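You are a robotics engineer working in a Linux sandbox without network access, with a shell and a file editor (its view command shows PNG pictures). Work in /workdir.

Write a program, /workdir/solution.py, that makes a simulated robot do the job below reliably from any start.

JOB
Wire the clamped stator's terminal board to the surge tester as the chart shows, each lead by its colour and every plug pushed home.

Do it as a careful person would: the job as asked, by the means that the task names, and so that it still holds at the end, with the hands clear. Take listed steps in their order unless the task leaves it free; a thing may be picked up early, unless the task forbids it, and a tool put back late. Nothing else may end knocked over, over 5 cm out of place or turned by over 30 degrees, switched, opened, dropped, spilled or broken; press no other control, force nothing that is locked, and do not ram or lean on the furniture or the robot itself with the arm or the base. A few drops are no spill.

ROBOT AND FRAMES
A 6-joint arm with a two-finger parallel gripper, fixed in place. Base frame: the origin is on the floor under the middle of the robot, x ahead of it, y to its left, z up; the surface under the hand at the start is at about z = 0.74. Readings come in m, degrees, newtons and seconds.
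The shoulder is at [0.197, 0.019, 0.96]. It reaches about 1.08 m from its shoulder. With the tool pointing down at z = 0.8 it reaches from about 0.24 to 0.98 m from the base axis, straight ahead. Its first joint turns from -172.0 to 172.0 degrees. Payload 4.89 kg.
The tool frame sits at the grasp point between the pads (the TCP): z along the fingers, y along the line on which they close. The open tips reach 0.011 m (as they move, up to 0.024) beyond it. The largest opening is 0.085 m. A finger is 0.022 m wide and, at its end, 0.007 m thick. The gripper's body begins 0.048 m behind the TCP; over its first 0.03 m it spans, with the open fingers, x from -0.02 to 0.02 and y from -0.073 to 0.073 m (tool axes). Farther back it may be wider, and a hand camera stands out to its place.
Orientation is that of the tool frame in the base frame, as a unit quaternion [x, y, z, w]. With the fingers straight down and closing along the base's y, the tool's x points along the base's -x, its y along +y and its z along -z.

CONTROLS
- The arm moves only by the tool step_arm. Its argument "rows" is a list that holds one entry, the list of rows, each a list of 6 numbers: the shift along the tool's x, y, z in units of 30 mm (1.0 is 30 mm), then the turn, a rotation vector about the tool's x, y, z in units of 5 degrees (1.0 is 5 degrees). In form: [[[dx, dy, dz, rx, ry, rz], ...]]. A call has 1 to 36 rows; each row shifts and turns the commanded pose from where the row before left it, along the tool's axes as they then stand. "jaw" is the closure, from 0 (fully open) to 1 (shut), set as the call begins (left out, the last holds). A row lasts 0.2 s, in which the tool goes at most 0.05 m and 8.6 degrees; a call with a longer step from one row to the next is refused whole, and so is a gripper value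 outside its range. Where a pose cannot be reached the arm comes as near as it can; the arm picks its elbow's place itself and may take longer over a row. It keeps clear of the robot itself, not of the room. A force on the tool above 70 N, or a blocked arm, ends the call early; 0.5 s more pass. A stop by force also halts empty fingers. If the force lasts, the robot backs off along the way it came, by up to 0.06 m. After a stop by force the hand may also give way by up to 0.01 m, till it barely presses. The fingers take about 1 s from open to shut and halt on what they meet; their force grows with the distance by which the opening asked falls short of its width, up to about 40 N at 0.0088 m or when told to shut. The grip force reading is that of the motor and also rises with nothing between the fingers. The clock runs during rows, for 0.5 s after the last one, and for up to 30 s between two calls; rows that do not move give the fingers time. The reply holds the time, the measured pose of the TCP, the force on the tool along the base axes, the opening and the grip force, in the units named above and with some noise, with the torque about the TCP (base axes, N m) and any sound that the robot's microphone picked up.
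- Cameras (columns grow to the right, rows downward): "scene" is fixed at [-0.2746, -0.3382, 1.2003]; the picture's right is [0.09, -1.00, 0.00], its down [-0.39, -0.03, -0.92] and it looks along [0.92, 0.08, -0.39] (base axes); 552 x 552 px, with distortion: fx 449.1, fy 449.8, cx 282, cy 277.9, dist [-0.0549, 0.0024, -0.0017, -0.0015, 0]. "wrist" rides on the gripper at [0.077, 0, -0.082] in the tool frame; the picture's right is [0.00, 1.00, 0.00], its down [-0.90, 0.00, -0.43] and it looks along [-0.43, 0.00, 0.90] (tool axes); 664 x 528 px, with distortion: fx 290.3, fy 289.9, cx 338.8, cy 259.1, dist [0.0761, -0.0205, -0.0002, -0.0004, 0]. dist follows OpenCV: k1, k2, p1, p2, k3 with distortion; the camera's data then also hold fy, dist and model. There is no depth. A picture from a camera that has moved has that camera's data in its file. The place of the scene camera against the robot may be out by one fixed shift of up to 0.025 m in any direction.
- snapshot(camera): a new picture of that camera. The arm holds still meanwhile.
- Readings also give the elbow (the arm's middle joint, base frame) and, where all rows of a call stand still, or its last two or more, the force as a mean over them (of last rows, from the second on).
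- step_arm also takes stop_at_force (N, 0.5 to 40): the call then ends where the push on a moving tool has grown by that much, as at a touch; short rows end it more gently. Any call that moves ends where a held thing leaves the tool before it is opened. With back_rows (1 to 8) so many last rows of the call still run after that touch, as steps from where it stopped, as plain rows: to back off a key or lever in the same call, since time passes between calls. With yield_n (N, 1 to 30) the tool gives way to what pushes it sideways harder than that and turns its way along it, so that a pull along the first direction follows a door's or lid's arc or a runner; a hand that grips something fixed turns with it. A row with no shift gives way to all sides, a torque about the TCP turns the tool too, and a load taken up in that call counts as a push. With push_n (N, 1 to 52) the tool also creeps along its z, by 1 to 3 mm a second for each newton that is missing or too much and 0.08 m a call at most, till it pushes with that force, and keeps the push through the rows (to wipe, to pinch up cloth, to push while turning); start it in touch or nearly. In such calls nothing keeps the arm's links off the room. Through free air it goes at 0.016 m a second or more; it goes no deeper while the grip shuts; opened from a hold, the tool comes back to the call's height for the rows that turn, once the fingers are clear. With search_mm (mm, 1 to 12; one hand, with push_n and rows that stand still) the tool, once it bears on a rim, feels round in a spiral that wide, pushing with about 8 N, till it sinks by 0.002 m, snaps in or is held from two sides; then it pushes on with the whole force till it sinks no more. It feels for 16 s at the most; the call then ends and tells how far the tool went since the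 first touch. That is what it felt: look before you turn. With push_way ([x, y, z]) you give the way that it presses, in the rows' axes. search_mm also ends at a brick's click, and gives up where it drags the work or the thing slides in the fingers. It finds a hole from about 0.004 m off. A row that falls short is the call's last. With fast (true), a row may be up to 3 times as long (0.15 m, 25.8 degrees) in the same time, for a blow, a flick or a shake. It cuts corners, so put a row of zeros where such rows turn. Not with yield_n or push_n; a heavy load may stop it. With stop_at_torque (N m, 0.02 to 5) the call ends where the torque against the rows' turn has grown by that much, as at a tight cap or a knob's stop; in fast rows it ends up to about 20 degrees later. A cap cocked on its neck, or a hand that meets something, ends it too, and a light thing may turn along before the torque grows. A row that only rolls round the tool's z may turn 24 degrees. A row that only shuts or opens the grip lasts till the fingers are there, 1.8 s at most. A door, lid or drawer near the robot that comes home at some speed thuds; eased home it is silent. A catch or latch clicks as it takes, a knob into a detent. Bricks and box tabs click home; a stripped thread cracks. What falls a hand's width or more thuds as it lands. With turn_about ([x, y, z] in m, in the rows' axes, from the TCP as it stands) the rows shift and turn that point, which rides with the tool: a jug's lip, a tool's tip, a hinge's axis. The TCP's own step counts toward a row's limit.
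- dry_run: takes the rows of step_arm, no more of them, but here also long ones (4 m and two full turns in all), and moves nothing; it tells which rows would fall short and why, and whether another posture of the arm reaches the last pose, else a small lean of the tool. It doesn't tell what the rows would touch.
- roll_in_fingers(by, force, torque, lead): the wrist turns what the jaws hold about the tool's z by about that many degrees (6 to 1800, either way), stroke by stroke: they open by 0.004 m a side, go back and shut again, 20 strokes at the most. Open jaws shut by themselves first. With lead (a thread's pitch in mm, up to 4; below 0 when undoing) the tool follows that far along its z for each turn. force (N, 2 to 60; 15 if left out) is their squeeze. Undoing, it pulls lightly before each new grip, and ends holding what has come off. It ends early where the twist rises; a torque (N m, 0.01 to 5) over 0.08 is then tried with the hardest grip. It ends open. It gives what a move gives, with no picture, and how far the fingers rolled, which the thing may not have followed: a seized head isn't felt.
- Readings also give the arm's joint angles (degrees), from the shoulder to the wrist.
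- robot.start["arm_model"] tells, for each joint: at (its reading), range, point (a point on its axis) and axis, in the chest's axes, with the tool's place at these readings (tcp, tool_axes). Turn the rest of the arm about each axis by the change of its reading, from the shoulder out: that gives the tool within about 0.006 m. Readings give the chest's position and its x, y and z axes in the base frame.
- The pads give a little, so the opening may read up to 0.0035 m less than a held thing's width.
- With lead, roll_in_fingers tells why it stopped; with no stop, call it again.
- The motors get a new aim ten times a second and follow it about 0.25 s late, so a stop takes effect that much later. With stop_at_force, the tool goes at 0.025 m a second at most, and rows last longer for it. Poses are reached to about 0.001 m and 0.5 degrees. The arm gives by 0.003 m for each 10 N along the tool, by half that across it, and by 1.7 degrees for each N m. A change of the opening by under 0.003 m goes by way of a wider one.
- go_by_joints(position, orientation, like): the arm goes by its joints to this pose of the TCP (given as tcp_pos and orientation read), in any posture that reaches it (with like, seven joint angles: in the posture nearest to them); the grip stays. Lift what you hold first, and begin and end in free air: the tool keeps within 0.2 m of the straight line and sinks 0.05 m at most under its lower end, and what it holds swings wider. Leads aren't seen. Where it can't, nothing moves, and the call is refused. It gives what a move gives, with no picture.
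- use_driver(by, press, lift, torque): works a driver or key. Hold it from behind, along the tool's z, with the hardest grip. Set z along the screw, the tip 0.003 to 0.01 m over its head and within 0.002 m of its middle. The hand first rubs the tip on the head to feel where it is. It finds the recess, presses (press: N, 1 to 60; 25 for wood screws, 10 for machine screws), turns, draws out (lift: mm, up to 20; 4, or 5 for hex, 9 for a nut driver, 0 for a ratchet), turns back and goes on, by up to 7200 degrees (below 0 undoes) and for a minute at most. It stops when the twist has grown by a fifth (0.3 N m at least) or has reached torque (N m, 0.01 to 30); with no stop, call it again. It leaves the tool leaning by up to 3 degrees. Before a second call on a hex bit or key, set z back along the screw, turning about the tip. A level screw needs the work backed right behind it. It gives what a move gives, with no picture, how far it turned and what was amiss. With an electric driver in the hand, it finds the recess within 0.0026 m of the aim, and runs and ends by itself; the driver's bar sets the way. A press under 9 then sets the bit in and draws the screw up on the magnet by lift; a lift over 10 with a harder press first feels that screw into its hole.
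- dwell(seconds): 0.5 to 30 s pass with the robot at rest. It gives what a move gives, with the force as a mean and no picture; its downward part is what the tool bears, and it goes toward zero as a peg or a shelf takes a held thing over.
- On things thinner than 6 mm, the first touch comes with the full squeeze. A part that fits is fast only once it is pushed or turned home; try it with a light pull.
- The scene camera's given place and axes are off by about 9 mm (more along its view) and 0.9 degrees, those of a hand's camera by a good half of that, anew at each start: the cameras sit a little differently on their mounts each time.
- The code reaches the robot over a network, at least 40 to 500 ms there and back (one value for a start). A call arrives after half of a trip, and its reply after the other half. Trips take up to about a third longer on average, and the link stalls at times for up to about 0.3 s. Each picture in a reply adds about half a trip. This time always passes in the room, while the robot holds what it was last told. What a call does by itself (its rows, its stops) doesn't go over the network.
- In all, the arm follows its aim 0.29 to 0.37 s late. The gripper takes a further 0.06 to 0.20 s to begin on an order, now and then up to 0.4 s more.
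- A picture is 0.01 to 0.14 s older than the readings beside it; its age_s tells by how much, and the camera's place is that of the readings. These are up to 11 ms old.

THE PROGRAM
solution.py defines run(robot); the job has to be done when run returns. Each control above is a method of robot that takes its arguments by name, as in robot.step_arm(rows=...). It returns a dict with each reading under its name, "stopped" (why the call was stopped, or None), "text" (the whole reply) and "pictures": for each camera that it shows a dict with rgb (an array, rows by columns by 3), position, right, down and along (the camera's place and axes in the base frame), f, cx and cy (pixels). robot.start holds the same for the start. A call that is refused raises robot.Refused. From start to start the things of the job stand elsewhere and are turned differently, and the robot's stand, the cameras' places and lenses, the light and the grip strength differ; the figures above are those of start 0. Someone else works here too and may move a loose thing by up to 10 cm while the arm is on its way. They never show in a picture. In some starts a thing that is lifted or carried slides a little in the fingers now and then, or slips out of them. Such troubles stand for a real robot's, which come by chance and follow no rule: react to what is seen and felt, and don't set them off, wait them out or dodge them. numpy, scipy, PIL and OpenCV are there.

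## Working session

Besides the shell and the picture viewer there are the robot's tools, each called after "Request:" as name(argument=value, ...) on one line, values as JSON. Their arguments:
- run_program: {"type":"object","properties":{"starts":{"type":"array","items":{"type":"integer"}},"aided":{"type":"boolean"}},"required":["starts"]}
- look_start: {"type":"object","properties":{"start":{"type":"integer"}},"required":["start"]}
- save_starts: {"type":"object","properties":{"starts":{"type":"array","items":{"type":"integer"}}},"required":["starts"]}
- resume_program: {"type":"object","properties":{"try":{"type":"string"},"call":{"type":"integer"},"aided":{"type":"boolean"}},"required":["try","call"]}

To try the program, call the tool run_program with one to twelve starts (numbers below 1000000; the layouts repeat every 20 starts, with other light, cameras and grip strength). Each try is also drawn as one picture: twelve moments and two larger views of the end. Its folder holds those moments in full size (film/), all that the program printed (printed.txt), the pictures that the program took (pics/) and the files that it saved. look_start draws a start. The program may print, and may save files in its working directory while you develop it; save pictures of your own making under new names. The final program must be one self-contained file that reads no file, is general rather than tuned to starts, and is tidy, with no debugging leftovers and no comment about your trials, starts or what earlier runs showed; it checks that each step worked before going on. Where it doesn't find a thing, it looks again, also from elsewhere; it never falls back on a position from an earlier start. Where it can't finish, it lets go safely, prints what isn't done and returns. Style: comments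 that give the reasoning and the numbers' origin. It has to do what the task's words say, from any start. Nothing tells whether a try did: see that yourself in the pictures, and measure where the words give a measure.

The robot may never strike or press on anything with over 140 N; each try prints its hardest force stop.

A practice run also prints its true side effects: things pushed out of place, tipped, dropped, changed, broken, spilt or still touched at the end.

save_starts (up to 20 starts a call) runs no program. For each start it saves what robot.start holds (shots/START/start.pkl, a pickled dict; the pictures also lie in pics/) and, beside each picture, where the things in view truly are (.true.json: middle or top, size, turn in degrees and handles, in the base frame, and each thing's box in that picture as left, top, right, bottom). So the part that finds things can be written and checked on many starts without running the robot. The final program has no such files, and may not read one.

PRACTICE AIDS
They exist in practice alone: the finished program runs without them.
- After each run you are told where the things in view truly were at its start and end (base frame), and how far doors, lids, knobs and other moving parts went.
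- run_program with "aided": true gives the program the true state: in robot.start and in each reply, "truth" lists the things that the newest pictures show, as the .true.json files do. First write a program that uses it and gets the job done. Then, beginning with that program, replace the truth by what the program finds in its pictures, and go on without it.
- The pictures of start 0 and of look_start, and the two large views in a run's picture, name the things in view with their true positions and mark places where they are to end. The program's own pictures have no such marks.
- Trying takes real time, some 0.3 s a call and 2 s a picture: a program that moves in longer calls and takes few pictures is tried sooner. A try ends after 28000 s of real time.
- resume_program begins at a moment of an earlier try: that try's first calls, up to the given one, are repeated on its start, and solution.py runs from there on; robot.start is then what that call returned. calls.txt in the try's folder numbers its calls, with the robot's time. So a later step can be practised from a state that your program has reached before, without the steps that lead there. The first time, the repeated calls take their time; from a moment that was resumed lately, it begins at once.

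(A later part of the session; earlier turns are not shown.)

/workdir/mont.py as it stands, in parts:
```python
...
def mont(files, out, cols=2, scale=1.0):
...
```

```bash
cd /workdir && cat src/x_hands.py
```

```text
# ---------------------------------------------------------------- taking a plug and pushing it home

PAD_CORNER = np.array([-0.011, 0.0, 0.024])   # the corner of a nearly shut pad that is lowest in a leaning hand
ROUND_PLUG = 0.024   # opening that clears a plug by 4.5 mm a side, too little to gather a cable in with it
LOOK_UP = 0.05       # height over a grasp from which the plug is seen between the fingers
THICK, THIN = (0.0125, 0.0162), (0.0006, 0.0055)   # what the shut fingers read on a plug's body, and on a pin or a cable


def plug_in_hand(slant):
    """Face and way, in tool axes, of a plug taken from the table at this angle between its pin and the fingers.

    The pads' corner reaches 6.5 mm below the plug's axis, 1 mm short of the table."""
    way = np.array([np.sin(slant), 0, np.cos(slant)])
    above = np.array([np.cos(slant), 0, -np.sin(slant)])
    return PAD_CORNER + 0.0065 * above + (0.0065 * (np.tan(slant) - 1 / np.tan(slant)) / 2 + HOLD) * way, way


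def grasp_pose(plug, slant):
    axes = tool_axes(bearing(plug.way), np.pi / 2 - slant + np.arcsin(plug.way[2]), np.pi)
    return plug.face - axes @ plug_in_hand(slant)[0], axes


def upright_pose(point, held, yaw):
    """The pose in which the held plug points straight down with its face at `point`, the fingers leaning out along `yaw`."""
    face, way = held
    axes = tool_axes(yaw, np.arctan2(way[0], way[2]), 0)
    axes = Rot.from_rotvec(np.cross(axes @ way, -UP)).as_matrix() @ axes
    return point - axes @ face, axes


def slip(held, now):
    """By how much a plug has turned in the fingers, and how far it has slid out of them."""
    (face, way), (new_face, new_way) = held, now
    return np.arctan2(new_way[0], new_way[2]) - np.arctan2(way[0], way[2]), (new_face - face - HOLD * (new_way - way)) @ new_way


def at_height(pose, z):
    return np.r_[pose[0][:2], z], pose[1]


def fingers_fit(pose, opening, others):
    """Whether the fingers' ends, which are 3.5 mm thick to either side of these points, stay 1 mm off other plugs."""
    points = pose[0] + np.array([(x, s * (opening / 2 + 0.0035), z) for s in (-1, 1) for x in (-0.009, 0, 0.009)
                                 for z in (0.021, 0.012, 0.003)]) @ pose[1].T
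    return all(other.gap(points).min() > 0.0045 for other in others)


class Hands(Scout):
    """Takes plugs from the table and puts them into sockets."""

    def __init__(self, robot):
        super().__init__(robot)
        self.gripped = None   # the widths that the fingers read for as long as they hold what they were closed on
        self.wary = False     # whether the lead at hand has given trouble, so that it is carried slowly
        self.threaded = False   # whether another lead passes over the one at hand
        self.pops = 0         # how many of the pops heard are accounted for
        self.spots = []       # where something has been gripped or laid since the last plug went home

    def worn(self, points, radius):
        """How often each of these places has been tried in vain."""
        return sum((np.linalg.norm(points - spot, axis=-1) < radius for spot in self.spots), np.zeros(np.shape(points)[:-1]))

    def turning_path(self, start, goal, face, corners, kin, gap):
        """Poses that take a held plug's face through corners (u, v, h) while the hand turns over, or None."""
        roll = np.sign((kin.joints(*goal) - kin.joints(*start))[0, 5])
        if np.isnan(roll):
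            return None
        a, b = (Rot.from_matrix(pose[1]).as_euler("ZYZ") for pose in (start, goal))
        turn = np.array([wrap(b[0] - a[0]), b[1] - a[1], roll * ((roll * (b[2] - a[2])) % (2 * np.pi))])
        first, last = (self.bench.local(pose[0] + pose[1] @ face) for pose in (start, goal))
        corners = np.array([first, *corners, last])
        marks = np.r_[0, np.cumsum(np.linalg.norm(np.diff(corners, axis=0), axis=1) + 1e-6)]
        along = np.linspace(0, marks[-1], max(70, int(marks[-1] / 0.01)))
        points = self.bench.origin + np.array([np.interp(along, marks, c) for c in corners.T]).T @ self.bench.frame
        for begin, end in ((0.15, 0.85), (0.4, 1.0), (0.0, 0.5), (0.65, 1.0)):
            angles = a + ramp((along - marks[1]) / (marks[-1] - marks[1]), begin, end)[:, None] * turn
            if corners[:, 2].max() > 0.3:
                angles += self.steering(points, angles, face, kin, gap)
            axes = Rot.from_euler("ZYZ", angles).as_matrix()
            path = list(zip(points - axes @ face, axes))
            if self.passable(path, 0.015, gap, kin):
                return path
        return None

    def steering(self, points, angles, face, kin, gap):
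        """The least changes of the hand's yaw and lean that keep a high path within the arm's reach and end stops.

        It is the cheapest way through a grid of such changes, which is searched at every fifth point."""
        changes = np.stack(np.meshgrid(np.arange(-7, 8) * 0.17, np.arange(-8, 3) * 0.15, [0], indexing="ij"), -1)[:, :, 0]
        size = np.linalg.norm(changes, axis=-1)
        keys, tables = np.linspace(0, len(points) - 1, len(points) // 5).astype(int), [np.where(size, np.inf, 0)]
        for k in keys[1:]:
            axes = Rot.from_euler("ZYZ", angles[k] + changes.reshape(-1, 3)).as_matrix()
            gaps = self.clearance(list(zip(points[k] - axes @ face, axes)), 0.015, kin).reshape(size.shape)
            tables.append(minimum_filter(tables[-1], 3, mode="nearest") + np.where(gaps > gap, size + 3 * (gaps < 0.01), np.inf))
            if np.isinf(tables[-1].min()):
                return 0
        way = [np.zeros(3)]
        for table in tables[-2::-1]:
            way.insert(0, changes.reshape(-1, 3)[np.where(np.abs(changes - way[0]).max(-1) < 0.2, table, np.inf).argmin()])
        return np.array([np.interp(np.arange(len(points)), keys, column) for column in np.transpose(way)]).T

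    def carry_path(self, start, held, socket, yaw, kin, gap, detour=()):
        """Poses that take a held plug to above a socket and turn it upright, or None.

        After the corners of the detour, if any, the way leads over the table in front of the panels, so that the
        cable trails there and not over the sockets, and high enough to pass over the other leads."""
        point = self.bench.sockets[socket]
        u, v, h = self.bench.local(start[0] + start[1] @ held[0])
        for high in (0.18, 0.155, 0.13) if len(self.standing) > 1 else (0.13,):
            goal = upright_pose(point + UP * (high - PANEL_HEIGHT), held, yaw)
            for lane, rise in ((-0.10, 0.06), (-0.10, 0.12), (-0.13, 0.06), (-0.05, 0.12)):
                corners = [(u, v, max(rise, h)), *detour, (min(lane, u), np.clip(v, -0.25, 0.25), high), (lane, self.bench.local(point)[1], high)]
                path = self.turning_path(start, goal, held[0], corners, kin, gap)
                if path:
                    return path
        return None

    def lifting_path(self, start, held, socket, yaw, kin, landing):
        """A carry that first lifts the whole lead clear and lets its far plug down at `landing`, or None.

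        The hand rises over the cable, so that what lies across it slides off nearly in its place.  At 0.46 m the
        far plug touches down; drawn toward the robot, it tips over so that its pin points away."""
        u, v, _ = self.bench.local(start[0] + start[1] @ (held[0] - 0.13 * held[1]))
        to_u, to_v, _ = self.bench.local(landing)
        for top, back in product((0.6, 0.55), (0.2, 0.12)):
            path = self.carry_path(start, held, socket, yaw, kin, 0.002,
                                   [(u, v, 0.3), (u, v, top), (to_u, to_v, top), (to_u, to_v, 0.46), (to_u - back, to_v, 0.27)])
            if path:
                return path
        return None

    def insertion_yaws(self, held, socket, kin):
        """The directions of the fingers with which a plug so held can go into the socket, with their gaps to other leads."""
        yaws = self.bench.yaw + np.radians(np.arange(-90, 91, 10))
        home = [upright_pose(self.bench.sockets[socket] - UP * 0.002, held, yaw) for yaw in yaws]
        boxes = self.obstacles(but=socket)
        good = self.clearance(home, ROUND_PLUG, kin, boxes) > 0.001
        for shift in (lambda axes: UP * 0.09, lambda axes: axes[:, 2] * -0.07):
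            good &= self.clearance([moved(pose, shift(pose[1])) for pose in home], ROUND_PLUG, kin, boxes) > 0
        # A standing plug's cable arches up to 7 cm over the panel.
        return yaws[good], self.clearance(home, ROUND_PLUG, kin, self.obstacles(0.02, 0.07, socket))[good]

    def plan(self, plug, others, socket, postures=None):
        """The best way to take this plug and put it in: (posture, slant, yaw at the socket), or None."""
        bench = self.bench
        mates = self.sockets_with(plug.colour)
        side = np.sign(((bench.sockets[mates[0]] if mates else plug.face) - bench.sockets[socket]) @ bench.left)
        options = []
        for kin in postures or self.arm.postures:
            for slant in np.radians([30, 35, 40, 45]):
                grasp, held = grasp_pose(plug, slant), plug_in_hand(slant)
                if (self.clearance([grasp, moved(grasp, UP * LOOK_UP)], ROUND_PLUG, kin).min() < 0.003
                        or not fingers_fit(grasp, ROUND_PLUG, others)):
                    continue
                for yaw, gap in zip(*self.insertion_yaws(held, socket, kin)):
                    roll = np.sign((kin.joints(*upright_pose(bench.sockets[socket], held, yaw)) - kin.joints(*grasp))[0, 5])
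                    # The cable ends up on the side to which the hand rolls; a hand turned that way lets it fall to the front.
                    cost = (abs(yaw - bench.yaw - roll * 0.9) + 0.8 * (roll != side) + 3 * abs(slant - np.radians(32))
                            + 25 * max(-gap, 0) + 0.4 * (kin is not self.arm.kin) + 0.3 * (kin.sense > 0))
                    options.append((cost, kin, slant, yaw))
        for _, kin, slant, yaw in sorted(options, key=lambda o: o[0])[:20]:
            if self.carry_path(grasp_pose(plug, slant), plug_in_hand(slant), socket, yaw, kin, 0.002):
                return kin, slant, yaw
        return None

    def handiness(self, middles, yaws, others, postures=None):
        """For plugs that would lie so: 1 if they and slightly different ones can be taken, less if only some can."""
        bench = self.bench
        ways = np.c_[np.cos(yaws), np.sin(yaws), 0 * yaws]
        faces = middles + ways * BODY / 2
        u, v, _ = bench.local(middles).T
        # The table ends 0.21 m in front of the panels' middle and 0.6 m to either side.
        free = (u > -0.15) & (np.abs(v) < 0.52) & (np.minimum(bench.room(faces + ways * PIN), bench.room(faces - ways * BODY)) > 0.012)
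        for other in others:
            free &= other.gap(middles) > 0.03
        slant, share = np.radians(35), np.zeros(len(faces))
        for swivel in (-0.25, 0, 0.25) if free.any() else ():
            axes = Rot.from_euler("ZYZ", [(yaw + swivel, np.pi / 2 + slant, np.pi) for yaw in yaws[free]]).as_matrix()
            poses = list(zip(faces[free] - axes @ plug_in_hand(slant)[0], axes))
            share[free] += np.max([(self.clearance(poses, 0.045, kin) > 0.004) * (0.9 if kin.sense > 0 else 1)
                                   for kin in postures or self.arm.postures], 0) / 3
        return share

    def landing(self, plug, sight):
        """A free and handy place for this plug's twin if their lead has to be lifted clear, else None.

        A lead that is threaded through another would carry that along like a ring on a string."""
        bench = self.bench
        if self.sockets_with(plug.colour) or not (self.threaded or sight.sweeps(plug)):
            return None
        side = np.sign(bench.local(plug.middle)[1])
        places = np.array([bench.at(u, v * side, RADIUS) for u in np.arange(0.06, 0.19, 0.03) for v in np.arange(0.24, 0.46, 0.03)])
        # The plug comes to lie up to 9 cm nearer than it touches down, and some 2 cm to either side.
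        rests = [places - bench.away * back + bench.left * aside for back, aside in ((0.03, 0), (0.06, -0.02), (0.06, 0.02), (0.09, 0))]
        others = [p for p in sight.others(plug) if p.colour != plug.colour]
        cost = sum(1.5 * (1 - self.handiness(rest, np.full(len(rest), bench.yaw), others)) + sight.cables.clutter(rest, 0.02, plug.colour)
                   + 20 * np.maximum(0.07 - bench.room(rest), 0) for rest in rests)
        return places[(cost + 4 * np.linalg.norm(places - plug.middle, axis=1)).argmin()]

    def reach(self, goal):
        """Go gently to a pose in two legs; the second makes up for what the joints' friction left over in the first."""
        arm = self.arm
        short = moved(goal, unit(arm.aim[0] - goal[0]) * 0.012)
        if arm.go(*short, step=0.02, settle=2, stop_at_force=7):
            arm.go(goal[0] + short[0] - arm.pose[0], goal[1], step=0.004, settle=2, stop_at_force=7)
        # A finger that stands on a cable stays 4 mm high, which still gives a grip.
        if arm.pose[0][2] - goal[0][2] > 0.005:
            raise Trouble("the fingers did not get down beside the plug")

    def close(self, widths):
        self.arm.grip(0)
        self.arm.trim()
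        self.gripped = widths
        note("grip", self.arm.width, self.arm.force)
        if not widths[0] < self.arm.width < widths[1]:
            self.gripped = None
            raise Trouble(f"the fingers closed to {self.arm.width * 1000:.1f} mm, not on what they were meant for alone")

    def holding(self):
        return self.gripped is not None and self.arm.width > self.gripped[0]

    def let_go(self):
        """Open and lift the hand.  If it has carried a lead, it comes upright, so that the cable slides off the fingers."""
        arm, carried, self.gripped = self.arm, self.gripped, None
        if arm.width < 0.02:
            arm.grip(ROUND_PLUG)
        arm.trim()
        place, axes = arm.aim
        tips, lean, paths = place + 0.02 * axes[:, 2], np.arccos(np.clip(-axes[2, 2], -1, 1)), []
        for rest in (0.1, 0.3, 0.5) if carried and lean > 0.7 else ():
            turn = Rot.from_rotvec(unit(np.cross(UP, axes[:, 2])) * (lean - rest)).as_matrix()
            steep = (tips + turn @ (place - tips) + 0.02 * UP, turn @ axes)
            paths.append(through(arm.aim, steep, moved(steep, 0.06 * UP)))
        plain = between(arm.aim, self.raised(arm.aim, place[2] + 0.05))
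        self.move(next((path for path in paths if self.passable(path, ROUND_PLUG, 0)), plain), step=0.02, settle=0)

    def grip_plug(self, plug, kin, pose_for, opening=ROUND_PLUG):
        """Look at a lying plug once more from just above and close the fingers on it.  Returns the plug as gripped."""
        arm = self.arm
        self.travel(moved(pose_for(plug), UP * LOOK_UP), kin, opening=ROUND_PLUG)
        near = fit_lying(arm.look(), plug)
        note("near", near.quality, (near.face - plug.face) * 1000, near.way[2])
        if near.quality < 0.6:
            raise Trouble("the plug is not where it was seen")
        if self.clearance([pose_for(near)], opening)[0] < 0:
            raise Trouble("there is no room for the hand at the plug")
        if opening != ROUND_PLUG:
            arm.grip(opening)
        self.reach(pose_for(near))
        self.close(THICK if opening == ROUND_PLUG else THIN)
        return near

    def carry(self, path, step=0.03, settle=2, wary=False):
        arrived = self.move(path, wary, settle, step=step) if wary else self.arm.follow(path, step, settle)
        if not self.holding():
            raise Trouble("the plug slipped out of the fingers")
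        if not arrived:
            raise Trouble(f"the hand was stopped on its way: {self.arm.reading['stopped'] or 'out of reach'}")

    def connect(self, plug, sight, socket):
        """Take a plug as it lies and put it into its socket.  Returns whether there was a way to."""
        plan = self.plan(plug, sight.others(plug), socket)
        if plan:
            kin, slant, yaw = plan
            note("plan", kin.sense, np.degrees(slant), np.degrees(yaw - self.bench.yaw), self.bench.local(plug.face))
            self.spots.append(plug.middle)
            self.deliver(self.grip_plug(plug, kin, lambda p: grasp_pose(p, slant)), socket, yaw, self.landing(plug, sight))
        return bool(plan)

    def deliver(self, plug, socket, yaw, landing):
        """Take the plug just gripped to its socket and push it home.  If it will not go in, it goes back to the table."""
        arm = self.arm
        place, axes = arm.pose
        held = (plug.face - place) @ axes * [1, 0, 1], unit(plug.way @ axes * [1, 0, 1])
        path = self.carry_path(arm.aim, held, socket, yaw, arm.kin, -0.004)
        if not path:
            raise Trouble("there is no way from here to the socket")
        lifting = landing is not None and self.lifting_path(arm.aim, held, socket, yaw, arm.kin, landing)
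        note("lift", landing is not None and self.bench.local(landing), bool(lifting)) if landing is not None else 0
        try:
            self.carry(lifting or path, wary=bool(lifting) or self.wary or self.among_loops(path[:1])[0])
            self.seat(held, socket, yaw)
        except Trouble:
            if self.holding():
                self.go_back(path)
            raise
        self.standing[socket] = plug.colour
        self.withdraw()

    def go_back(self, path):
        """Take the held plug back along a path to just above its start.  Returns whether nothing held it up."""
        arm = self.arm
        k = np.argmin([np.linalg.norm((p - arm.pose[0]) * [1, 1, 0.3]) + 0.1 * np.linalg.norm(R - arm.pose[1]) for p, R in path])
        back = through(arm.aim, at_height(arm.aim, max(path[k][0][2], arm.aim[0][2])), path[k])
        return arm.follow(back + [pose for pose in path[k::-1] if pose[0][2] > path[0][0][2] + 0.025], stop_at_force=12)

    def set_down(self):
        """Lower what the hand holds till it touches, so that it does not fall when the fingers open."""
        arm = self.arm
        lowest = (arm.aim[0] + np.array([PAD_CORNER, PAD_CORNER * [-1, 1, 1]]) @ arm.aim[1].T)[:, 2].min()
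        if lowest > self.bench.table + 0.005:
            arm.go(*moved(arm.aim, UP * (self.bench.table + 0.002 - lowest)), step=0.004, stop_at_force=3)

    def measure_hold(self, held):
        """The plug's place in the fingers, seen against two backgrounds."""
        arm = self.arm
        sights = [(arm.look(), arm.pose)]
        self.carry([moved(arm.aim, -0.015 * UP - 0.02 * self.bench.away)])
        sights.append((arm.look(), arm.pose))
        face, way = plug_between_fingers(sights, held)
        turn, slide = slip(held, (face, way))
        note("held", *held, np.degrees(turn), slide * 1000, face[1] * 1000)
        # The pictures may be out by -7 to 4 degrees and by 2 mm; within that, the grasp itself tells more.
        if -7 < np.degrees(turn) < 4:
            face, way = held[0] * [1, 0, 1] + [0, face[1], 0] + held[1] * slide * (abs(slide) > 0.002), held[1]
        return face, way

    def seat(self, held, socket, yaw):
        """From above its socket, push the held plug home until it snaps."""
        arm, point = self.arm, self.bench.sockets[socket]
        above, tried = arm.aim[0][2], []
        for attempt in range(4):
            held = self.measure_hold(held)
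            yaws = sorted(self.insertion_yaws(held, socket, arm.kin)[0], key=lambda y: abs(y - yaw) + sum(abs(y - t) < 0.3 for t in tried))
            # The hand keeps its height while it turns, unless the wrist's end stop is in the way up there.
            ways = [(y, between(arm.aim, at_height(upright_pose(point, held, y), z))) for y in yaws for z in (arm.aim[0][2], point[2] + 0.12)]
            yaw, path = next((way for way in ways if self.passable(way[1], 0.015, 0)), (yaw, None))
            if not path or not 0.25 < held[1][0] < 0.75:
                raise Trouble("the plug has slid in the fingers")
            tried.append(yaw)
            home = upright_pose(point, held, yaw)
            self.carry(path, settle=0)
            # The hand may come down on another lead's arch, which gives way to a firmer push.
            if arm.go(*moved(home, UP * (PIN + 0.008)), step=0.02, settle=2, stop_at_force=9 + 4 * attempt):
                for stroke in (2 * attempt, 2 * attempt + 1, None):
                    snaps = arm.heard("snap")
                    home = self.find_mouth(home)
                    if not home:
                        break
                    snapped, lowest = self.push_home(home, snaps), arm.pose[0][2]
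                    if snapped and self.sits_flat():
                        return
                    self.draw_out(0.017)
                    if not snapped and lowest < home[0][2] - 0.004:
                        raise Trouble("the plug gave way in the fingers instead of going in")
                    if stroke is not None:
                        # The plug's face has stopped on a squeezed cable; this much higher the pin's tip is 1 mm over the panel.
                        self.rake(at_height(home, lowest + 0.0142 + 0.0006 * snapped), stroke)
            arm.trim()
            self.carry([moved(arm.aim, UP * 0.03)], step=0.01, settle=0)
            self.carry(between(arm.aim, at_height(arm.aim, above)), wary=True)
        raise Trouble("the plug did not go into its socket")

    def find_mouth(self, home):
        """Dab the pin on the panel till it sinks in.  Returns `home` moved to where it did, or None.

        Sliding the pin about under a push would turn the plug in the fingers.  Each dab goes to where the mouth
        most likely is: the aim is out by some 1.7 mm along the fingers and 1 mm across, now and then by more."""
        def taken(offsets):
            return ramp(np.linalg.norm(offsets[..., :2], axis=-1), 0.0016, 0.0008)

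        arm, ahead = self.arm, heading(bearing(home[1][:, 2]))
        along, across = (m.ravel() * 0.0005 for m in np.mgrid[-16:17, -8:9])
        spots = along[:, None] * ahead + across[:, None] * np.cross(UP, ahead)
        belief = (1 + ((along / 0.0017) ** 2 + (across / 0.001) ** 2) / 4) ** -3
        lag = (arm.aim[0] - arm.pose[0]) * [1, 1, 0]   # what the joints' friction has left over
        heights = []
        for _ in range(14):
            spot = spots[(taken(spots[:, None] - spots) @ belief).argmax()]
            over = moved(home, spot + lag + UP * (PIN + 0.004))
            arm.follow([at_height(arm.aim, over[0][2]), over, at_height(over, home[0][2] + 0.005)], step=0.003, settle=2, stop_at_force=6)
            heights.append(arm.pose[0][2] - home[0][2])
            # On the panel the pin leaves the plug 14 to 16 mm high; a little lower, it is sticking in the mouth.
            if 0.0105 < heights[-1] < (heights[-2] - 0.0017 if len(heights) > 1 else 0.013):
                note("stick", heights[-1] * 1000)
                arm.go(*at_height(arm.aim, home[0][2] + 0.005), step=0.003, settle=2, stop_at_force=10)
            off = arm.pose[0] - home[0]
            note("in", spot * 1000, off * 1000, arm.force)
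            if self.holding() and off[2] < 0.0105:
                return moved(home, off * [1, 1, 0])
            # Touches that keep coming too early, or later and later, show that the plug is not held as measured.
            if not self.holding() or len(heights) > 2 and (min(heights[-3:]) > 0.0185 or max(heights[-2:]) < np.median(heights[:3]) - 0.0008):
                return None
            belief *= 1 - 0.9 * taken(spots - off)
            lag += 0.5 * (spot - off) * [1, 1, 0]
        return None

    def push_home(self, home, snaps):
        """Press the plug down; returns whether there have been more snaps than `snaps`.

        The detent takes 12 to 17 N and the arm gives 3 mm for 10 N; from about 22 N on the plug slides in the fingers."""
        arm = self.arm
        for depth in (0.0065, 0.009, 0.0115):
            arm.go(*at_height(arm.aim, home[0][2] - depth), step=0.002, settle=3)
            note("home", (arm.pose[0] - home[0]) * 1000, arm.force, arm.heard("snap") - snaps)
            if arm.force[2] > (12 if arm.heard("snap") > snaps else 21) or arm.reading["stopped"]:
                break
        return arm.heard("snap") > snaps

    def sits_flat(self):
        """Take the push off a plug that has snapped.  On the panel it rises by 0.2 mm at most, on a cable by 0.5 mm or more."""
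        arm, pressed = self.arm, self.arm.pose[0][2]
        arm.go(*arm.pose, settle=2)
        if arm.force[2] > 0:
            arm.go(*moved(arm.aim, UP * 0.0003 * (arm.force[2] + 1)), settle=2)
        note("flat", (arm.pose[0][2] - pressed) * 1000, arm.force)
        return arm.pose[0][2] - pressed < 0.00035

    def draw_out(self, height):
        """Lift the held plug out of its socket.  Returns whether it was heard to pop."""
        arm, pops = self.arm, self.arm.heard("pop")
        arm.go(*at_height(arm.aim, arm.pose[0][2] + height), step=0.004, settle=2)
        self.pops += arm.heard("pop") > pops
        return arm.heard("pop") > pops

    def rake(self, centre, stroke):
        """Use the pin, which is just over the panel at the pose `centre`, to push aside a cable that has got under the plug."""
        arm, bench = self.arm, self.bench
        note("rake", stroke, arm.force)
        angles = bench.yaw + np.arange(16) * np.pi / 8
        steps = np.arange(0.003, 0.064, 0.003)
        free = [np.argmax(np.r_[self.clearance([moved(centre, heading(a) * s) for s in steps], 0.015) < 0.003, True]) * 0.003 for a in angles]

        def spot(angle, distance, up=0.0):
            room = np.interp(angle, angles, free, period=2 * np.pi)
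            return moved(centre, heading(angle) * min(distance, room) + UP * up)

        # Ever wider spirals take turns with straight strokes to each side.
        if stroke % 2 == 0:
            path = [spot(2 * np.pi * t, (0.02 + 0.008 * stroke) * min(t, 1)) for t in np.linspace(0, 2, 97)]
        else:
            angle = bench.yaw + {1: np.pi, 3: 0, 5: np.pi / 2, 7: -np.pi / 2}[stroke]
            path = [spot(0, 0, 0.02), spot(angle + np.pi, 0.016, 0.02), spot(angle + np.pi, 0.016), spot(angle, 0.06)]
        arm.follow(path, step=0.008, settle=0, stop_at_force=8)
        arm.follow(through(arm.aim, moved(arm.aim, UP * 0.003), moved(centre, UP * 0.003)), step=0.008, settle=2, stop_at_force=8)

    def withdraw(self):
        """Take the push off a standing plug, open, and leave along the fingers and then upward."""
        arm = self.arm
        self.gripped = None
        arm.go(*arm.pose, settle=0)
        arm.grip(ROUND_PLUG)
        arm.trim()
        arm.go(arm.aim[0] - arm.aim[1][:, 2] * 0.06, step=0.02, stop_at_force=4)
        self.rise()

    def reach_standing(self, home, kin):
        """Set the open fingers round a plug that stands in its socket, coming along them."""
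        self.travel(moved(home, home[1][:, 2] * -0.07), kin, opening=ROUND_PLUG)
        self.reach(home)
```

```bash
cd /workdir && cat src/y_shift.py devwrap.py exp12.py dev.py
```

```text
# ---------------------------------------------------------------- moving a plug that lies awkwardly

ROUND_CABLE = 0.016   # opening that clears a cable by 6 mm a side
ROUND_PIN = 0.009     # opening with which a finger fits between the pins of two plugs that touch
SHALLOW = 0.004       # finger tips this far below a plug's axis pass over a cable that lies beside it
CAGE = 0.018          # opening in which a lying plug is loose but cannot swing away


def steep_pose(point, yaw, tilt, depth, bank=0.0):
    """Fingers astride something that runs through `point` along `yaw`, their lowest corner `depth` below it.

    The hand leans along it by `tilt` and across it by `bank`."""
    lowest = PAD_CORNER[2] * np.cos(tilt) - PAD_CORNER[0] * abs(np.sin(tilt))
    turn = Rot.from_rotvec(heading(yaw) * bank).as_matrix()
    return point + turn @ (UP * (lowest - depth) - heading(yaw) * 0.02 * np.sin(tilt)), turn @ tool_axes(yaw, tilt, np.pi)


def turned(pose, about, angle, shift):
    """The pose turned about the upright through a point, then shifted."""
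    turn = Rot.from_rotvec(UP * angle).as_matrix()
    return about + turn @ (pose[0] - about) + shift, turn @ pose[1]


class Shifter(Hands):
    """Brings a plug that the leaning hand cannot take to where it can."""

    def steep_grips(self, point, way, depth, opening, others, tilts, swivels=(0,), bank=0.0, least=0.002):
        """Ways to stand the fingers astride a plug or a cable, as (cost, posture, turn from `way`, tilt)."""
        grips = []
        for kin in self.arm.postures:
            tries = [(back + swivel, tilt) for back in (0, np.pi) for swivel in swivels for tilt in np.radians(tilts)]
            poses = [steep_pose(point, bearing(way) + turn, tilt, depth, bank) for turn, tilt in tries]
            gaps = np.min([self.clearance([moved(pose, UP * up) for pose in poses], opening, kin) for up in (0.003, 0.025, LOOK_UP)], 0)
            grips += [(abs(tilt - 0.2) + 2 * abs(np.sin(turn)) + 0.4 * (kin is not self.arm.kin) + 100 * max(0.008 - gap, 0), kin, turn, tilt)
                      for (turn, tilt), pose, gap in zip(tries, poses, gaps) if gap > least and fingers_fit(pose, opening, others)]
        return sorted(grips, key=lambda grip: grip[0])

    def slack(self, colour, points, spent=0.0):
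        """How much cable is left over between points and the lead's standing plug, from which 0.1 m goes to come down."""
        mates = self.sockets_with(colour)
        if not mates:
            return np.ones(np.shape(points)[:-1])
        return LEAD - spent - 0.10 - np.linalg.norm((points - self.bench.sockets[mates[0]])[..., :2], axis=-1)

    def handy_places(self, plug, sight, socket, postures):
        """Ways in which this plug could lie instead and be taken to its socket, the least trouble first."""
        bench, others = self.bench, sight.others(plug)
        u, v, turn = (m.ravel() for m in np.meshgrid(np.arange(-0.12, 0.15, 0.03), np.arange(-0.48, 0.49, 0.03), np.arange(-1.2, 1.21, 0.3)))
        places, yaws = bench.origin + np.c_[u, v, 0 * u + RADIUS] @ bench.frame, bench.yaw + turn
        ways = np.c_[np.cos(yaws), np.sin(yaws), 0 * yaws]
        far = np.linalg.norm(places - plug.middle, axis=1)
        clutter = sight.cables.clutter(places + ways * np.array([-0.015, 0.005])[:, None, None], 0.018, plug.colour).max(0)
        # Wired leads hang in front of the panels, and a lead that is loose at both ends could slide over the table's edge.
        cost = (5 * far + 0.7 * np.abs(wrap(yaws - bearing(plug.way))) + 1.5 * clutter + 0.3 * np.abs(turn) + 0.5 * self.worn(places, 0.04)
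                + 0.5 * (np.abs(v) < 0.2) * bool(self.standing) + 8 * np.maximum(-u, 0) * (not self.sockets_with(plug.colour)))
        for twin in sight.twins(plug):
            # The stiff cable takes a loose twin along, as far as the move runs the way that this points.
            taken = twin.middle + twin.way * ((places - plug.middle) @ twin.way)[:, None]
            cost += 2 * (np.linalg.norm(taken - places, axis=1) < 0.04)
        order = np.flatnonzero((far > 0.025) & (far < 0.45) & (self.slack(plug.colour, places) > 0))
        order = order[np.argsort(cost[order])][:1200]
        handy = self.handiness(places[order], yaws[order], others, postures)
        tried = []
        for k in order[np.argsort(cost[order] + 3 * (1 - handy) + 99 * (handy < 0.5))][:np.sum(handy >= 0.5)]:
            if len(tried) < 25 and not any(np.linalg.norm(places[k] - places[t]) < 0.035 and abs(turn[k] - turn[t]) < 0.35 for t in tried):
                tried.append(k)
                laid = Plug(plug.colour, places[k] + ways[k] * BODY / 2, ways[k])
                if self.plan(laid, others, socket, postures):
                    yield laid

    def hop(self, start, end, kin):
        """Poses that lift a held plug as little as will do and lower it to just above another place, or None."""
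        for height in (0.03, 0.08, 0.14, 0.18):
            a, b = (at_height(pose, max(pose[0][2] + 0.015, end[0][2] + height)) for pose in (start, end))
            path = through(moved(start, UP * 0.004), a, b, moved(end, UP * 0.01))
            if self.passable(path, 0.03, 0.002, kin) and (height == 0.18 or self.clearance(between(a, b), 0.03, kin, self.with_arches()).min() > -0.05):
                return path
        return None

    def move_plug(self, plug, sight, socket):
        """Take a plug from above, by its body or else by its pin, and lay it in a handy place.  Returns whether there was a way to."""
        others = sight.others(plug)
        # Close to a unit the hand may bank away from it, at the price of a shallower grip.
        grips = [(cost + extra + 0.8 * bool(turn) + 0.8 * bool(bank) + self.worn(plug.at(along), 0.01), along, opening, kin, turn, tilt, depth, bank)
                 for extra, along, opening, tilts in ((0, -BODY / 2, ROUND_PLUG, (-15, 0, 15, 30, 45)), (1.2, PIN, ROUND_PIN, (-15, 0, 15)))
                 for depth, bank in ((SHALLOW, 0), (0.0025, 0.26), (0.0025, -0.26))
                 for cost, kin, turn, tilt in self.steep_grips(plug.at(along), plug.way, depth, opening, others, tilts, bank=bank)]
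        grips = sorted(grips, key=lambda grip: grip[0])[:16]
        # A plug that is let go turns back by half; so first come the grips from which the hand can lean over without that.
        groups = [([kin], [g for g in grips if g[1] < 0 and g[3] is kin and not g[4] and g[0] < grips[0][0] + 1]) for kin in self.arm.postures]
        for postures, group in sorted((g for g in groups if g[1]), key=lambda g: g[1][0][0]) + [(None, grips)]:
            for laid in self.handy_places(plug, sight, socket, postures) if group else ():
                for _, along, opening, kin, turn, tilt, depth, bank in group:
                    def pose_for(p):
                        return steep_pose(p.at(along), bearing(p.way) + turn, tilt, depth, bank * (p is not laid))

                    path = self.hop(pose_for(plug), pose_for(laid), kin)
                    if path:
                        note("move", self.bench.local(plug.middle), self.bench.local(laid.middle), np.degrees(wrap(bearing(laid.way) - bearing(plug.way))), along, kin.sense, turn, tilt, bank, bool(postures))
                        self.spots += [plug.at(along), laid.middle]
                        self.grip_plug(plug, kin, pose_for, opening)
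                        self.carry(path, step=0.02, settle=1, wary=True)
                        self.arm.go(*pose_for(laid), step=0.004, stop_at_force=3)
                        self.last_seen[plug.colour] = laid.middle
                        if not postures or not self.lean_over(laid, others, socket, self.landing(plug, sight)):
                            self.let_go()
                        return True
        return False

    def lean_over(self, plug, others, socket, landing):
        """Change to the leaning grasp without letting the plug free, since its cable would spring back; then put it in."""
        arm = self.arm
        plan = self.plan(plug, others, socket, [arm.kin])
        if not plan:
            return False
        _, slant, yaw = plan
        grasp, held = grasp_pose(plug, slant), plug_in_hand(slant)
        # The pads' corner sags by 2 mm as the hand leans over.
        path = through(arm.aim, moved(arm.aim, UP * 0.003), moved(grasp, UP * 0.003), grasp)
        if not self.passable(path, CAGE, 0):
            return False
        face = plug.face
        for _ in range(2):
            self.gripped = None
            arm.grip(CAGE)
            if not arm.follow(path, settle=2, stop_at_force=7) and arm.pose[0][2] > grasp[0][2] + 0.004:
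                return False
            note("lean", np.degrees(slant), np.degrees(yaw - self.bench.yaw), (arm.pose[0] - grasp[0]) * 1000)
            self.close(THICK)
            # While it was loose, its cable may have drawn the plug along the fingers; then they take hold anew.
            slide = slip(held, plug_between_fingers([(arm.look(), arm.pose)], held, 0.1))[1]
            note("caged", slide * 1000)
            grasp = moved(grasp, plug.way * slide)
            if abs(slide) < 0.003 or not self.passable([grasp], CAGE, 0):
                break
            face, path = face + plug.way * slide, [grasp]
        self.deliver(Plug(plug.colour, face, heading(bearing(arm.pose[1][:, 2]))), socket, yaw, landing)
        return True

    def draw_cable(self, plug, sight, socket):
        """Take a plug's cable and draw the plug along the table.  Returns whether there was a way to.

        The cable is stiff: over up to 0.1 m the plug follows as if on a rod and keeps two thirds of a turn.  From
        farther off it can only be pulled."""
        bench, line, others = self.bench, sight.cables.trace(plug), sight.others(plug)
        moves = np.array(list(product(np.arange(-1.75, 1.76, 0.35), (0.05, 0.08, 0.12, 0.16, 0.21), (-1, -0.5, 0, 0.5, 1))))
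        options, last = [], -9
        for i in range(4, min(len(line) - 2, 40)):
            point, way = line[i], unit(line[i - 2] - line[i + 2])
            beside = np.array([point + way * a + np.cross(UP, way) * b for a in (-0.01, 0, 0.01) for b in (-0.0105, 0.0105)])
            if i < last + 4 or bench.local(point)[0] < -0.2 or sight.cables.clutter(beside, 0.0035).max() > 0.5:
                continue
            grips = self.steep_grips(point, way, 0.001, ROUND_CABLE, others + [plug], (-15, 0, 15, 30, 45, 60), (0, -0.4, 0.4), least=0.004)
            if not grips:
                continue
            last = i
            angles, lengths, twists = moves[(i < 17) | (np.abs(moves[:, 0]) < 0.8) & (np.abs(moves[:, 0] - moves[:, 2]) < 0.4)].T
            ends = point + np.array([heading(bearing(-way) + a) * d for a, d in zip(angles, lengths)])
            middles = ends + Rot.from_rotvec(np.outer(0.67 * twists, UP)).apply(plug.middle - point)
            handy = self.handiness(middles, bearing(plug.way) + 0.67 * twists, others)
            good = (bench.local(ends)[:, 0] > -0.19) & (np.abs(bench.local(ends)[:, 1]) < 0.5) & (handy > 0.25)
            good &= self.slack(plug.colour, ends, 0.006 * i) > min(0, self.slack(plug.colour, point, 0.006 * i))
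            good &= np.linalg.norm(middles - plug.middle, axis=1) > 0.025
            cost = grips[0][0] + 0.02 * i + self.worn(point, 0.015) + 3 * lengths + 0.3 * np.abs(angles) + 0.5 * np.abs(twists) + 3 * (1 - handy)
            options += [(cost[k], point, way, grips, ends[k] - point, twists[k], middles[k]) for k in np.flatnonzero(good)]
        for _, point, way, grips, shift, twist, middle in sorted(options, key=lambda o: o[0])[:150]:
            for _, kin, turn, tilt in grips[:4]:
                pose = steep_pose(point, bearing(way) + turn, tilt, 0.001)
                end = turned(pose, point, twist, shift + UP * 0.008)
                if self.passable(between(moved(pose, UP * 0.008), end), ROUND_CABLE, 0.003, kin):
                    note("draw", len(line), bench.local(point), shift @ bench.frame.T, bench.local(middle), kin.sense, turn, tilt, twist)
                    self.spots.append(point)
                    self.grip_cable(plug.colour, point, way, kin, pose)
                    self.arm.go(*moved(self.arm.aim, UP * 0.008), settle=0)
                    self.arm.go(*end, step=0.02, stop_at_force=5)
                    self.let_go()
                    self.last_seen[plug.colour] = middle
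                    return True
        return False

    def grip_cable(self, colour, point, way, kin, pose):
        """Look at a cable once more from just above, set the fingers down astride it and close them."""
        arm = self.arm
        self.travel(moved(pose, UP * LOOK_UP), kin, opening=ROUND_PLUG)
        top = TopView(arm.look(), self.bench, 0.002, point, 0.06)
        offsets, side = np.arange(-0.012, 0.0121, 0.001), np.cross(UP, way)
        like = top.read(top.like[..., COLOURS.index(colour)], point + offsets[:, None, None] * side + np.linspace(-0.008, 0.008, 9)[:, None] * way)
        like = np.convolve(like.mean(1), np.ones(3) / 3, "same") - 10 * np.abs(offsets)
        note("cable", like.max(), offsets[like.argmax()])
        if like.max() < 0.2:
            raise Trouble("the cable is not where it was seen")
        pose = moved(pose, side * offsets[like.argmax()])
        arm.go(*moved(pose, UP * 0.012), step=0.02, opening=ROUND_CABLE, stop_at_force=6)
        arm.go(*moved(pose, -UP * 0.003), step=0.003, stop_at_force=3)
        arm.go(*moved(arm.pose, UP * 0.001), settle=0)
        self.close(THIN)

    def haul_paths(self, socket):
        """How to lay out anew the lead that stands in a socket: (posture, pose at the socket, high path, low path), or None.

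        Both paths run from the table to the socket.  Taken backward, the high one lifts the whole lead, lets its
        far plug touch down beside the panels and draws it toward the robot, so that its pin ends up pointing away."""
        bench, point = self.bench, self.bench.sockets[socket]
        loose = [bench.local(self.last_seen[c])[1] for c in self.open_colours() if c in self.last_seen and c != self.standing[socket]]
        sides = sorted((1, -1), key=lambda side: sum(v * side > 0 for v in loose) + np.linalg.norm(bench.at(0, 0.3 * side) - self.base))
        for side, top, kin, slant, back in product(sides, (0.68, 0.55), self.arm.postures, np.radians([30, 45]), (0.12, 0.04)):
            held = plug_in_hand(slant)
            lay = grasp_pose(Plug("", bench.at(back - 0.08, 0.27 * side, RADIUS), heading(bench.yaw)), slant)
            corners = [(back - 0.08, 0.27 * side, 0.05), (back - 0.23, 0.31 * side, 0.25), (back, 0.35 * side, 0.42),
                       (back, 0.35 * side, top), (-0.03, bench.local(point)[1], top)]
            for yaw, _ in sorted(zip(*self.insertion_yaws(held, socket, kin)), key=lambda y: abs(y[0] - bench.yaw) - 50 * y[1])[:3]:
                low = self.carry_path(lay, held, socket, yaw, kin, 0.002)
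                high = low and self.turning_path(lay, upright_pose(point + UP * 0.09, held, yaw), held[0], corners, kin, 0.002)
                if high:
                    return kin, upright_pose(point, held, yaw), high, low
        return None

    def haul(self, colour):
        """Pull out a lead's standing plug and lay the lead out anew.  Returns whether there was a way to."""
        arm, mates = self.arm, self.sockets_with(colour)
        paths = mates and self.haul_paths(mates[0])
        if not paths:
            return False
        kin, home, high, low = paths
        note("haul", colour, kin.sense, self.bench.local(high[0][0]), np.degrees(bearing(home[1][:, 2]) - self.bench.yaw))
        self.reach_standing(home, kin)
        self.close(THICK)
        if not self.draw_out(0.03):
            self.withdraw()
            raise Trouble("the standing plug did not come out")
        del self.standing[mates[0]]
        self.last_seen[colour] = high[0][0]
        if not self.go_back(high):
            self.go_back(low)
        self.set_down()
        self.let_go()
        return True

# ---- development wrapper
import json as _json, pickle as _pickle
np.set_printoptions(precision=4, suppress=True, linewidth=220)
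_SKIP=('time_s','tcp_pos','orientation','wrist_force','wrist_torque','width','gripper_force','joint angles','elbow','chest position','chest axes',"joints allow a turn about the tool's z of",'truth','mean force')
_LIMIT=3200
class _Late(BaseException): pass
class _Spy:
    def __init__(s,robot):
        s._r=robot; s.start=robot.start; s.Refused=robot.Refused; s.n=0; s.pics=0; s.last=robot.start; s.truth=robot.start.get('truth')
        s.f=open('log.jsonl','w'); s.notes=open('notes.txt','w'); s.told=[]
    def __getattr__(s,name):
        fn=getattr(s._r,name)
        def call(**kw):
            if s.last['time_s']-s.start['time_s']>_LIMIT: raise _Late()
            r=fn(**kw); s.n+=1
            rec={k:v for k,v in r.items() if k not in('pictures','text')}
            rec['call']=s.n; rec['name']=name; rec['kw']={k:v for k,v in kw.items() if k!='rows'}
            if 'rows' in kw: rec['nrows']=len(kw['rows'][0])
            if r.get('truth') is not None: s.truth=r['truth']
            if name=='snapshot':
                s.pics+=1; rec['pic']=s.pics; rec['position']=list(r['pictures'][kw['camera']]['position'])
            elif 'tcp_pos' in r:
                s.last=r
                extra=[l for l in r['text'].split('\n') if l.split(':')[0] not in _SKIP]
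                rec['extra']=extra
                extra=[e[:70] for e in extra if not e.startswith('stop') and e not in s.told]
                s.told+=[e for e in extra if e.startswith('hardest')]
                if extra or r['stopped']: note('  ~',(r['stopped'] or '')[:60],extra)
            s.f.write(_json.dumps(rec,default=lambda o:np.asarray(o).tolist())+'\n'); s.f.flush()
            return r
        return call
_SPY=None
def note(*a):
    print(f'[{_SPY.n} p{_SPY.pics} t{_SPY.last["time_s"]}]',*[round(float(x),4) if isinstance(x,(float,np.floating)) else x for x in a],file=_SPY.notes,flush=True)
_run=run
def run(robot):
    global _SPY
    _SPY=_Spy(robot)
    try: _run(_SPY)
    except _Late: print('DEV TIME LIMIT')
    note('end')

# ---------------------------------------------------------------- the job

class Job(Shifter):
    """Decides afresh after every step, from what stands in the sockets and what is seen on the table."""

    PATIENCE, STEPS = 16, 100   # tries for one plug, and for all

    def __init__(self, robot):
        super().__init__(robot)
        self.wanted = [None] * 12                       # the chart's colour for each socket
        self.tried = {colour: [] for colour in COLOURS}   # what has been tried since a plug of this colour last went home

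    def burden(self, plug, sight):
        """How much it speaks against taking this plug next.

        A cable drags along what lies on it, and an outer plug's cable sweeps its twin against the units.  A lead
        that has been begun is finished before more cables come to lie on it."""
        covers = 6 * np.sqrt(sight.covers(plug)) + 3 * np.sqrt(sum(map(sight.covers, sight.twins(plug))))
        return (covers + 0.8 * sight.sweeps(plug) + 10 * abs(self.bench.local(plug.middle)[1]) + 5 * (1 - plug.quality)
                + 0.5 * self.worn(plug.middle, 0.01) - 2.5 * len(self.sockets_with(plug.colour)) + 0.4 * len(self.tried[plug.colour]))

    def socket_for(self, plug):
        """The nearer socket comes first, so that the twin is dragged least."""
        empty = [socket for socket in range(12) if self.wanted[socket] == plug.colour and socket not in self.standing]
        return min(empty, key=lambda socket: np.linalg.norm(self.bench.sockets[socket] - plug.face))

    def choose(self, colours):
        """The colour to work on next, and a sight that shows a loose plug of it, if one was found."""
        begun = [colour for colour in colours if self.sockets_with(colour)]
        sight = self.find(begun or colours)
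        if not sight:
            self.phantoms = []
            return min(begun or colours, key=lambda colour: len(self.tried[colour])), None
        plug = min((p for p in sight.plugs if p.colour in colours), key=lambda p: self.burden(p, sight))
        note("seen", *["%s %.2f %.1f," % (p.colour[:3], p.quality, self.burden(p, sight)) for p in sight.plugs], [p.colour[:3] for p in sight.doubtful])
        self.side = np.sign(self.bench.local(plug.face)[1])
        self.threaded = any(map(sight.covers, [plug] + sight.twins(plug)))
        if (self.tried[plug.colour] or plug.quality < 0.9 or unit(sight.eye - plug.face)[2] < 0.8
                or not self.plan(plug, sight.others(plug), self.socket_for(plug))):
            # While nothing can be done, the look moves along the cable, of which the fingers hide much.
            back = 0.06 * (self.tried[plug.colour].count(None) % 3)
            closer = self.overview(plug.middle - plug.way * back, 0.25 + back / 2)
            own = [p for p in closer.plugs if p.colour == plug.colour]
            if all(p.gap(plug.middle) > 0.01 for p in own):
                self.phantoms.append(plug.middle)
            if own or plug.quality < 0.9:
                sight = closer
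        return plug.colour, sight

    def work_on(self, colour, sight):
        """Do the simplest thing for this lead that is possible and has not failed too often."""
        tried = self.tried[colour]
        self.wary = bool(tried)
        plugs = [p for p in sight.plugs if p.colour == colour] if sight else []
        burdens = [self.burden(p, sight) for p in plugs]
        options = [(rank + burden - min(burdens), way, (plug, sight, self.socket_for(plug))) for plug, burden in zip(plugs, burdens)
                   for way, rank in ((self.connect, 3.6 * (sight.cables.flanks(plug) > 0.5)), (self.move_plug, 1.5), (self.draw_cable, 2.6))]
        if plugs or not sight or len(tried) > 2:
            options.append((5.2 - 0.25 * len(tried), self.haul, (colour,)))
        # After the plug has been shifted, taking it as it lies deserves a fresh try.
        counts = tried if not tried or tried[-1] == self.connect else [way for way in tried if way != self.connect]
        for _, way, arguments in sorted(options, key=lambda option: option[0] + counts.count(option[1])):
            note("==", colour, arguments[-1], way.__name__, len(plugs), len(tried))
            tried.append(way)
            if way(*arguments):
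                return
            tried.pop()
        tried += [None] * (1 if sight else 4)
        raise Trouble(f"the {colour} plug lies where the hand cannot get at it" if plugs else f"no loose {colour} plug was seen")

    def check_standing(self):
        """A plug was heard to pop out.  Feel the standing ones, the least visible first, and press them home."""
        arm, bench = self.arm, self.bench
        view = self.look_at(bench.at(-0.04, 0, PANEL_HEIGHT), 0.33, yaw=bench.yaw, lean=0.3)

        def visible(socket):
            plug = Plug("", bench.sockets[socket], -UP)
            return fit_plug([view], plug, lambda face, way: np.r_[(face - plug.face) / 0.001, way[:2] / 0.02], (0.0015,)).quality

        held = plug_in_hand(np.radians(35))
        for socket in sorted(self.standing, key=visible):
            ways = [(gap - (kin is not arm.kin), kin, yaw) for kin in arm.postures for yaw, gap in zip(*self.insertion_yaws(held, socket, kin))]
            if self.pops < arm.heard("pop") and ways:
                _, kin, yaw = max(ways, key=lambda way: way[0])
                # Held 5 mm higher than usual, a plug that stands proud can be pushed all the way.
                home = upright_pose(bench.sockets[socket] + UP * 0.005, held, yaw)
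                self.reach_standing(home, kin)
                arm.grip(0)
                note("check", socket, arm.width)
                if arm.width < THICK[0]:
                    del self.standing[socket]
                self.pops += socket not in self.standing or self.push_home(home, arm.heard("snap"))
                self.withdraw()
        self.pops = arm.heard("pop")

    def recover(self):
        """After trouble: put down what the hand holds and take the hand away."""
        try:
            if self.holding():
                self.set_down()
            self.let_go()
            self.rise()
        except Trouble as trouble:
            print(trouble)

    def do(self):
        self.wanted = self.colours_of_sockets(self.survey())
        # The side far from the shoulder is cleared first, since a lead from the cramped side may have to be laid out there.
        self.side = np.sign(self.bench.local(self.base)[1]) * -1
        for side in (-self.side, self.side):
            self.overview(self.bench.at(0.05, 0.33 * side))
        for _ in range(self.STEPS):
            colours, before = [c for c in self.open_colours() if len(self.tried[c]) < self.PATIENCE], set(self.standing)
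            try:
                if self.pops < self.arm.heard("pop"):
                    self.check_standing()
                elif colours:
                    self.work_on(*self.choose(colours))
                else:
                    break
            except Trouble as trouble:
                print(f"Trying again: {trouble}")
                note("trouble", trouble)
                self.recover()
            for socket in set(self.standing) - before:
                self.tried[self.wanted[socket]], self.spots = [], []
        # The hand ends open and well above the leads.
        self.travel(self.viewpoint(self.bench.at(-0.04, 0, PANEL_HEIGHT), 0.35, self.bench.yaw), opening=0.085)


def run(robot):
    job = Job(robot)
    try:
        job.do()
    except Trouble as trouble:
        print(trouble)
    for socket in range(12):
        if socket not in job.standing:
            print(f"Not done: socket {socket % 6 + 1} of the {'tester' if socket >= 6 else 'terminal board'} lacks its {job.wanted[socket] or ''} plug")

_do=Job.do
def do(self):
    _do(self); b=self.bench
    for v,turn,lean in ((0,0,0.35),(0.093,0,0.8),(0.093,-0.6,0.8),(0.093,0.6,0.8),(0.093,-1.3,0.8),(-0.093,0,0.8),(-0.093,-0.6,0.8),(-0.093,0.6,0.8),(-0.093,1.3,0.8)):
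        try:
            w=self.look_at(b.at(0,v,0.06),0.27,yaw=b.yaw+turn,lean=lean); note('view',v,turn,lean,b.local(w.pos),b.local(self.arm.pose[0]))
        except Trouble as e: note('noview',e)
Job.do=do
import json,glob,os,sys
for f in sorted(glob.glob('/workdir/src/[a-y]_*.py')): exec(compile(open(f).read(),f,'exec'))
np.set_printoptions(precision=4,suppress=True,linewidth=200)
def loadpic(stem):
    d=json.load(open(stem+'.json')); d['rgb']=cv2.imread(stem+'.png')[:,:,::-1].copy(); return d
def save(name,rgb,scale=1):
    if scale!=1: rgb=cv2.resize(rgb,None,fx=scale,fy=scale,interpolation=cv2.INTER_CUBIC)
    cv2.imwrite(name,rgb[:,:,::-1] if rgb.ndim==3 else rgb)
from mont import mont
import re
def runpics(run):
    """list of (stem, truth, last reading) for each snapshot of a run"""
    stems=[f[:-4] for f in sorted(glob.glob(run+'/pics/*.png')) if '/000_' not in f]
    out=[];last=None;rd=None
    for l in open(run+'/log.jsonl'):
        r=json.loads(l)
        if r.get('truth') is not None: last=r['truth']
        if 'tcp_pos' in r: rd=r
        if r['name']=='snapshot' and len(out)<len(stems): out.append((stems[len(out)],last,rd))
    return out
def notes(run):
    return open(run+('/notes.txt' if os.path.exists(run+'/notes.txt') else '/printed.txt')).read()
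def note(*a): pass
def runsurvey(run):
    t=notes(run)
    l=[l for l in t.split('\n') if ' survey ' in l][0]
    g=re.findall(r'\[([^\[\]]*)\]',l)
    f=lambda s:np.array(s.replace(',',' ').split(),float)
    return f(g[1]),Bench([f(g[2]),f(g[3])])
def getview(item,M):
    stem,T,rd=item
    v=View(loadpic(stem),M)
    v.tool=(np.array(rd['tcp_pos']),Rot.from_quat(rd['orientation']).as_matrix())
    v.hand=hand_in_picture(v,v.tool,rd['width']); return v
def trueplugs(T):
    return [(t['name'].split()[0],np.array(t['centre']),t['yaw'],t['tilt']) for t in (T or []) if t['name'].endswith('plug')]
def drawplug(im,v,p,col=(255,0,255),k=1):
    for q in v.project(outline(p.face,p.way,v.pos)[0]):
        cv2.circle(im,tuple(((q+0.5)*k-0.5).round().astype(int)),1,col,-1)
```

```bash
cd /workdir && ls runs/021_start78 runs/021_start78/pics runs/021_start47 runs/021_start47/pics; cat runs/021_start78/printed.txt runs/021_start47/printed.txt; cat runs/021_start47/calls.txt; cat runs/021_start78/calls.txt | cut -c1-300; cat pm2.py; ls shots
```

```text
runs/021_start47:
film
film.png
log.jsonl
notes.txt
pics
printed.txt
solution.py

runs/021_start47/pics:
000_scene.json
000_scene.png
000_wrist.json
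000_wrist.png

runs/021_start78:
calls.txt
film
film.png
log.jsonl
notes.txt
pics
printed.txt
solution.py

runs/021_start78/pics:
000_scene.json
000_scene.png
000_wrist.json
000_wrist.png
004_wrist.json
004_wrist.png
007_wrist.json
007_wrist.png
010_wrist.json
010_wrist.png
013_wrist.json
013_wrist.png
016_wrist.json
016_wrist.png
019_wrist.json
019_wrist.png
the terminal board and the tester were not found
Not done: socket 1 of the terminal board lacks its  plug
Not done: socket 2 of the terminal board lacks its  plug
Not done: socket 3 of the terminal board lacks its  plug
Not done: socket 4 of the terminal board lacks its  plug
Not done: socket 5 of the terminal board lacks its  plug
Not done: socket 6 of the terminal board lacks its  plug
Not done: socket 1 of the tester lacks its  plug
Not done: socket 2 of the tester lacks its  plug
Not done: socket 3 of the tester lacks its  plug
Not done: socket 4 of the tester lacks its  plug
Not done: socket 5 of the tester lacks its  plug
Not done: socket 6 of the tester lacks its  plug
a move was refused: it found no way there; nothing moved
Not done: socket 1 of the terminal board lacks its  plug
Not done: socket 2 of the terminal board lacks its  plug
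Not done: socket 3 of the terminal board lacks its  plug
Not done: socket 4 of the terminal board lacks its  plug
Not done: socket 5 of the terminal board lacks its  plug
Not done: socket 6 of the terminal board lacks its  plug
Not done: socket 1 of the tester lacks its  plug
Not done: socket 2 of the tester lacks its  plug
Not done: socket 3 of the tester lacks its  plug
Not done: socket 4 of the tester lacks its  plug
Not done: socket 5 of the tester lacks its  plug
Not done: socket 6 of the tester lacks its  plug
1 6.8 s go_by_joints
2 8.6 s step_arm
3 8.8 s snapshot
4 12.7 s step_arm
5 12.9 s snapshot
6 18.0 s step_arm
7 18.1 s snapshot
8 24.5 s step_arm
9 24.6 s snapshot
10 31.7 s step_arm
11 31.8 s snapshot
12 39.9 s step_arm
13 40.0 s snapshot
import sys
from dev import *
# pm2.py cols scale RUN:pic,pic ... 
ims=[]
for a in sys.argv[3:]:
    run,ks=a.split(':'); P=runpics('runs/'+run)
    for k in ks.split(','):
        im=cv2.imread(P[int(k)-1][0]+'.png'); cv2.putText(im,run[-7:]+' '+k,(3,16),0,0.6,(255,0,255),2); ims.append(im)
mont(ims,'v/a.png',int(sys.argv[1]),float(sys.argv[2]))
0
1
10
11
12
13
14
15
16
17
18
19
2
3
4
5
6
7
8
9cat: runs/021_start47/calls.txt: No such file or directory
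```

```bash
cd /workdir && python3 - <<'E'
from dev import *
ims=[cv2.imread(f) for f in sorted(glob.glob('runs/021_start78/pics/*.png'))]
mont(ims,'v/a.png',4,0.75)
E
cat mont.py; ls shots/0 shots/0/pics
```

```text
import cv2, numpy as np, sys
def mont(files, out, cols=2, scale=1.0):
    ims=[cv2.imread(f) if isinstance(f,str) else f for f in files]
    h=max(i.shape[0] for i in ims); w=max(i.shape[1] for i in ims)
    rows=(len(ims)+cols-1)//cols
    M=np.zeros((rows*h,cols*w,3),np.uint8)
    for k,i in enumerate(ims):
        M[(k//cols)*h:(k//cols)*h+i.shape[0],(k%cols)*w:(k%cols)*w+i.shape[1]]=i
    if scale!=1: M=cv2.resize(M,None,fx=scale,fy=scale,interpolation=cv2.INTER_CUBIC if scale>1 else cv2.INTER_AREA)
    cv2.imwrite(out,M)
if __name__=='__main__':
    mont(sys.argv[4:],sys.argv[1],int(sys.argv[2]),float(sys.argv[3]))
shots/0:
pics
start.pkl

shots/0/pics:
000_scene.json
000_scene.png
000_scene.true.json
000_wrist.json
000_wrist.png
000_wrist.true.json
```

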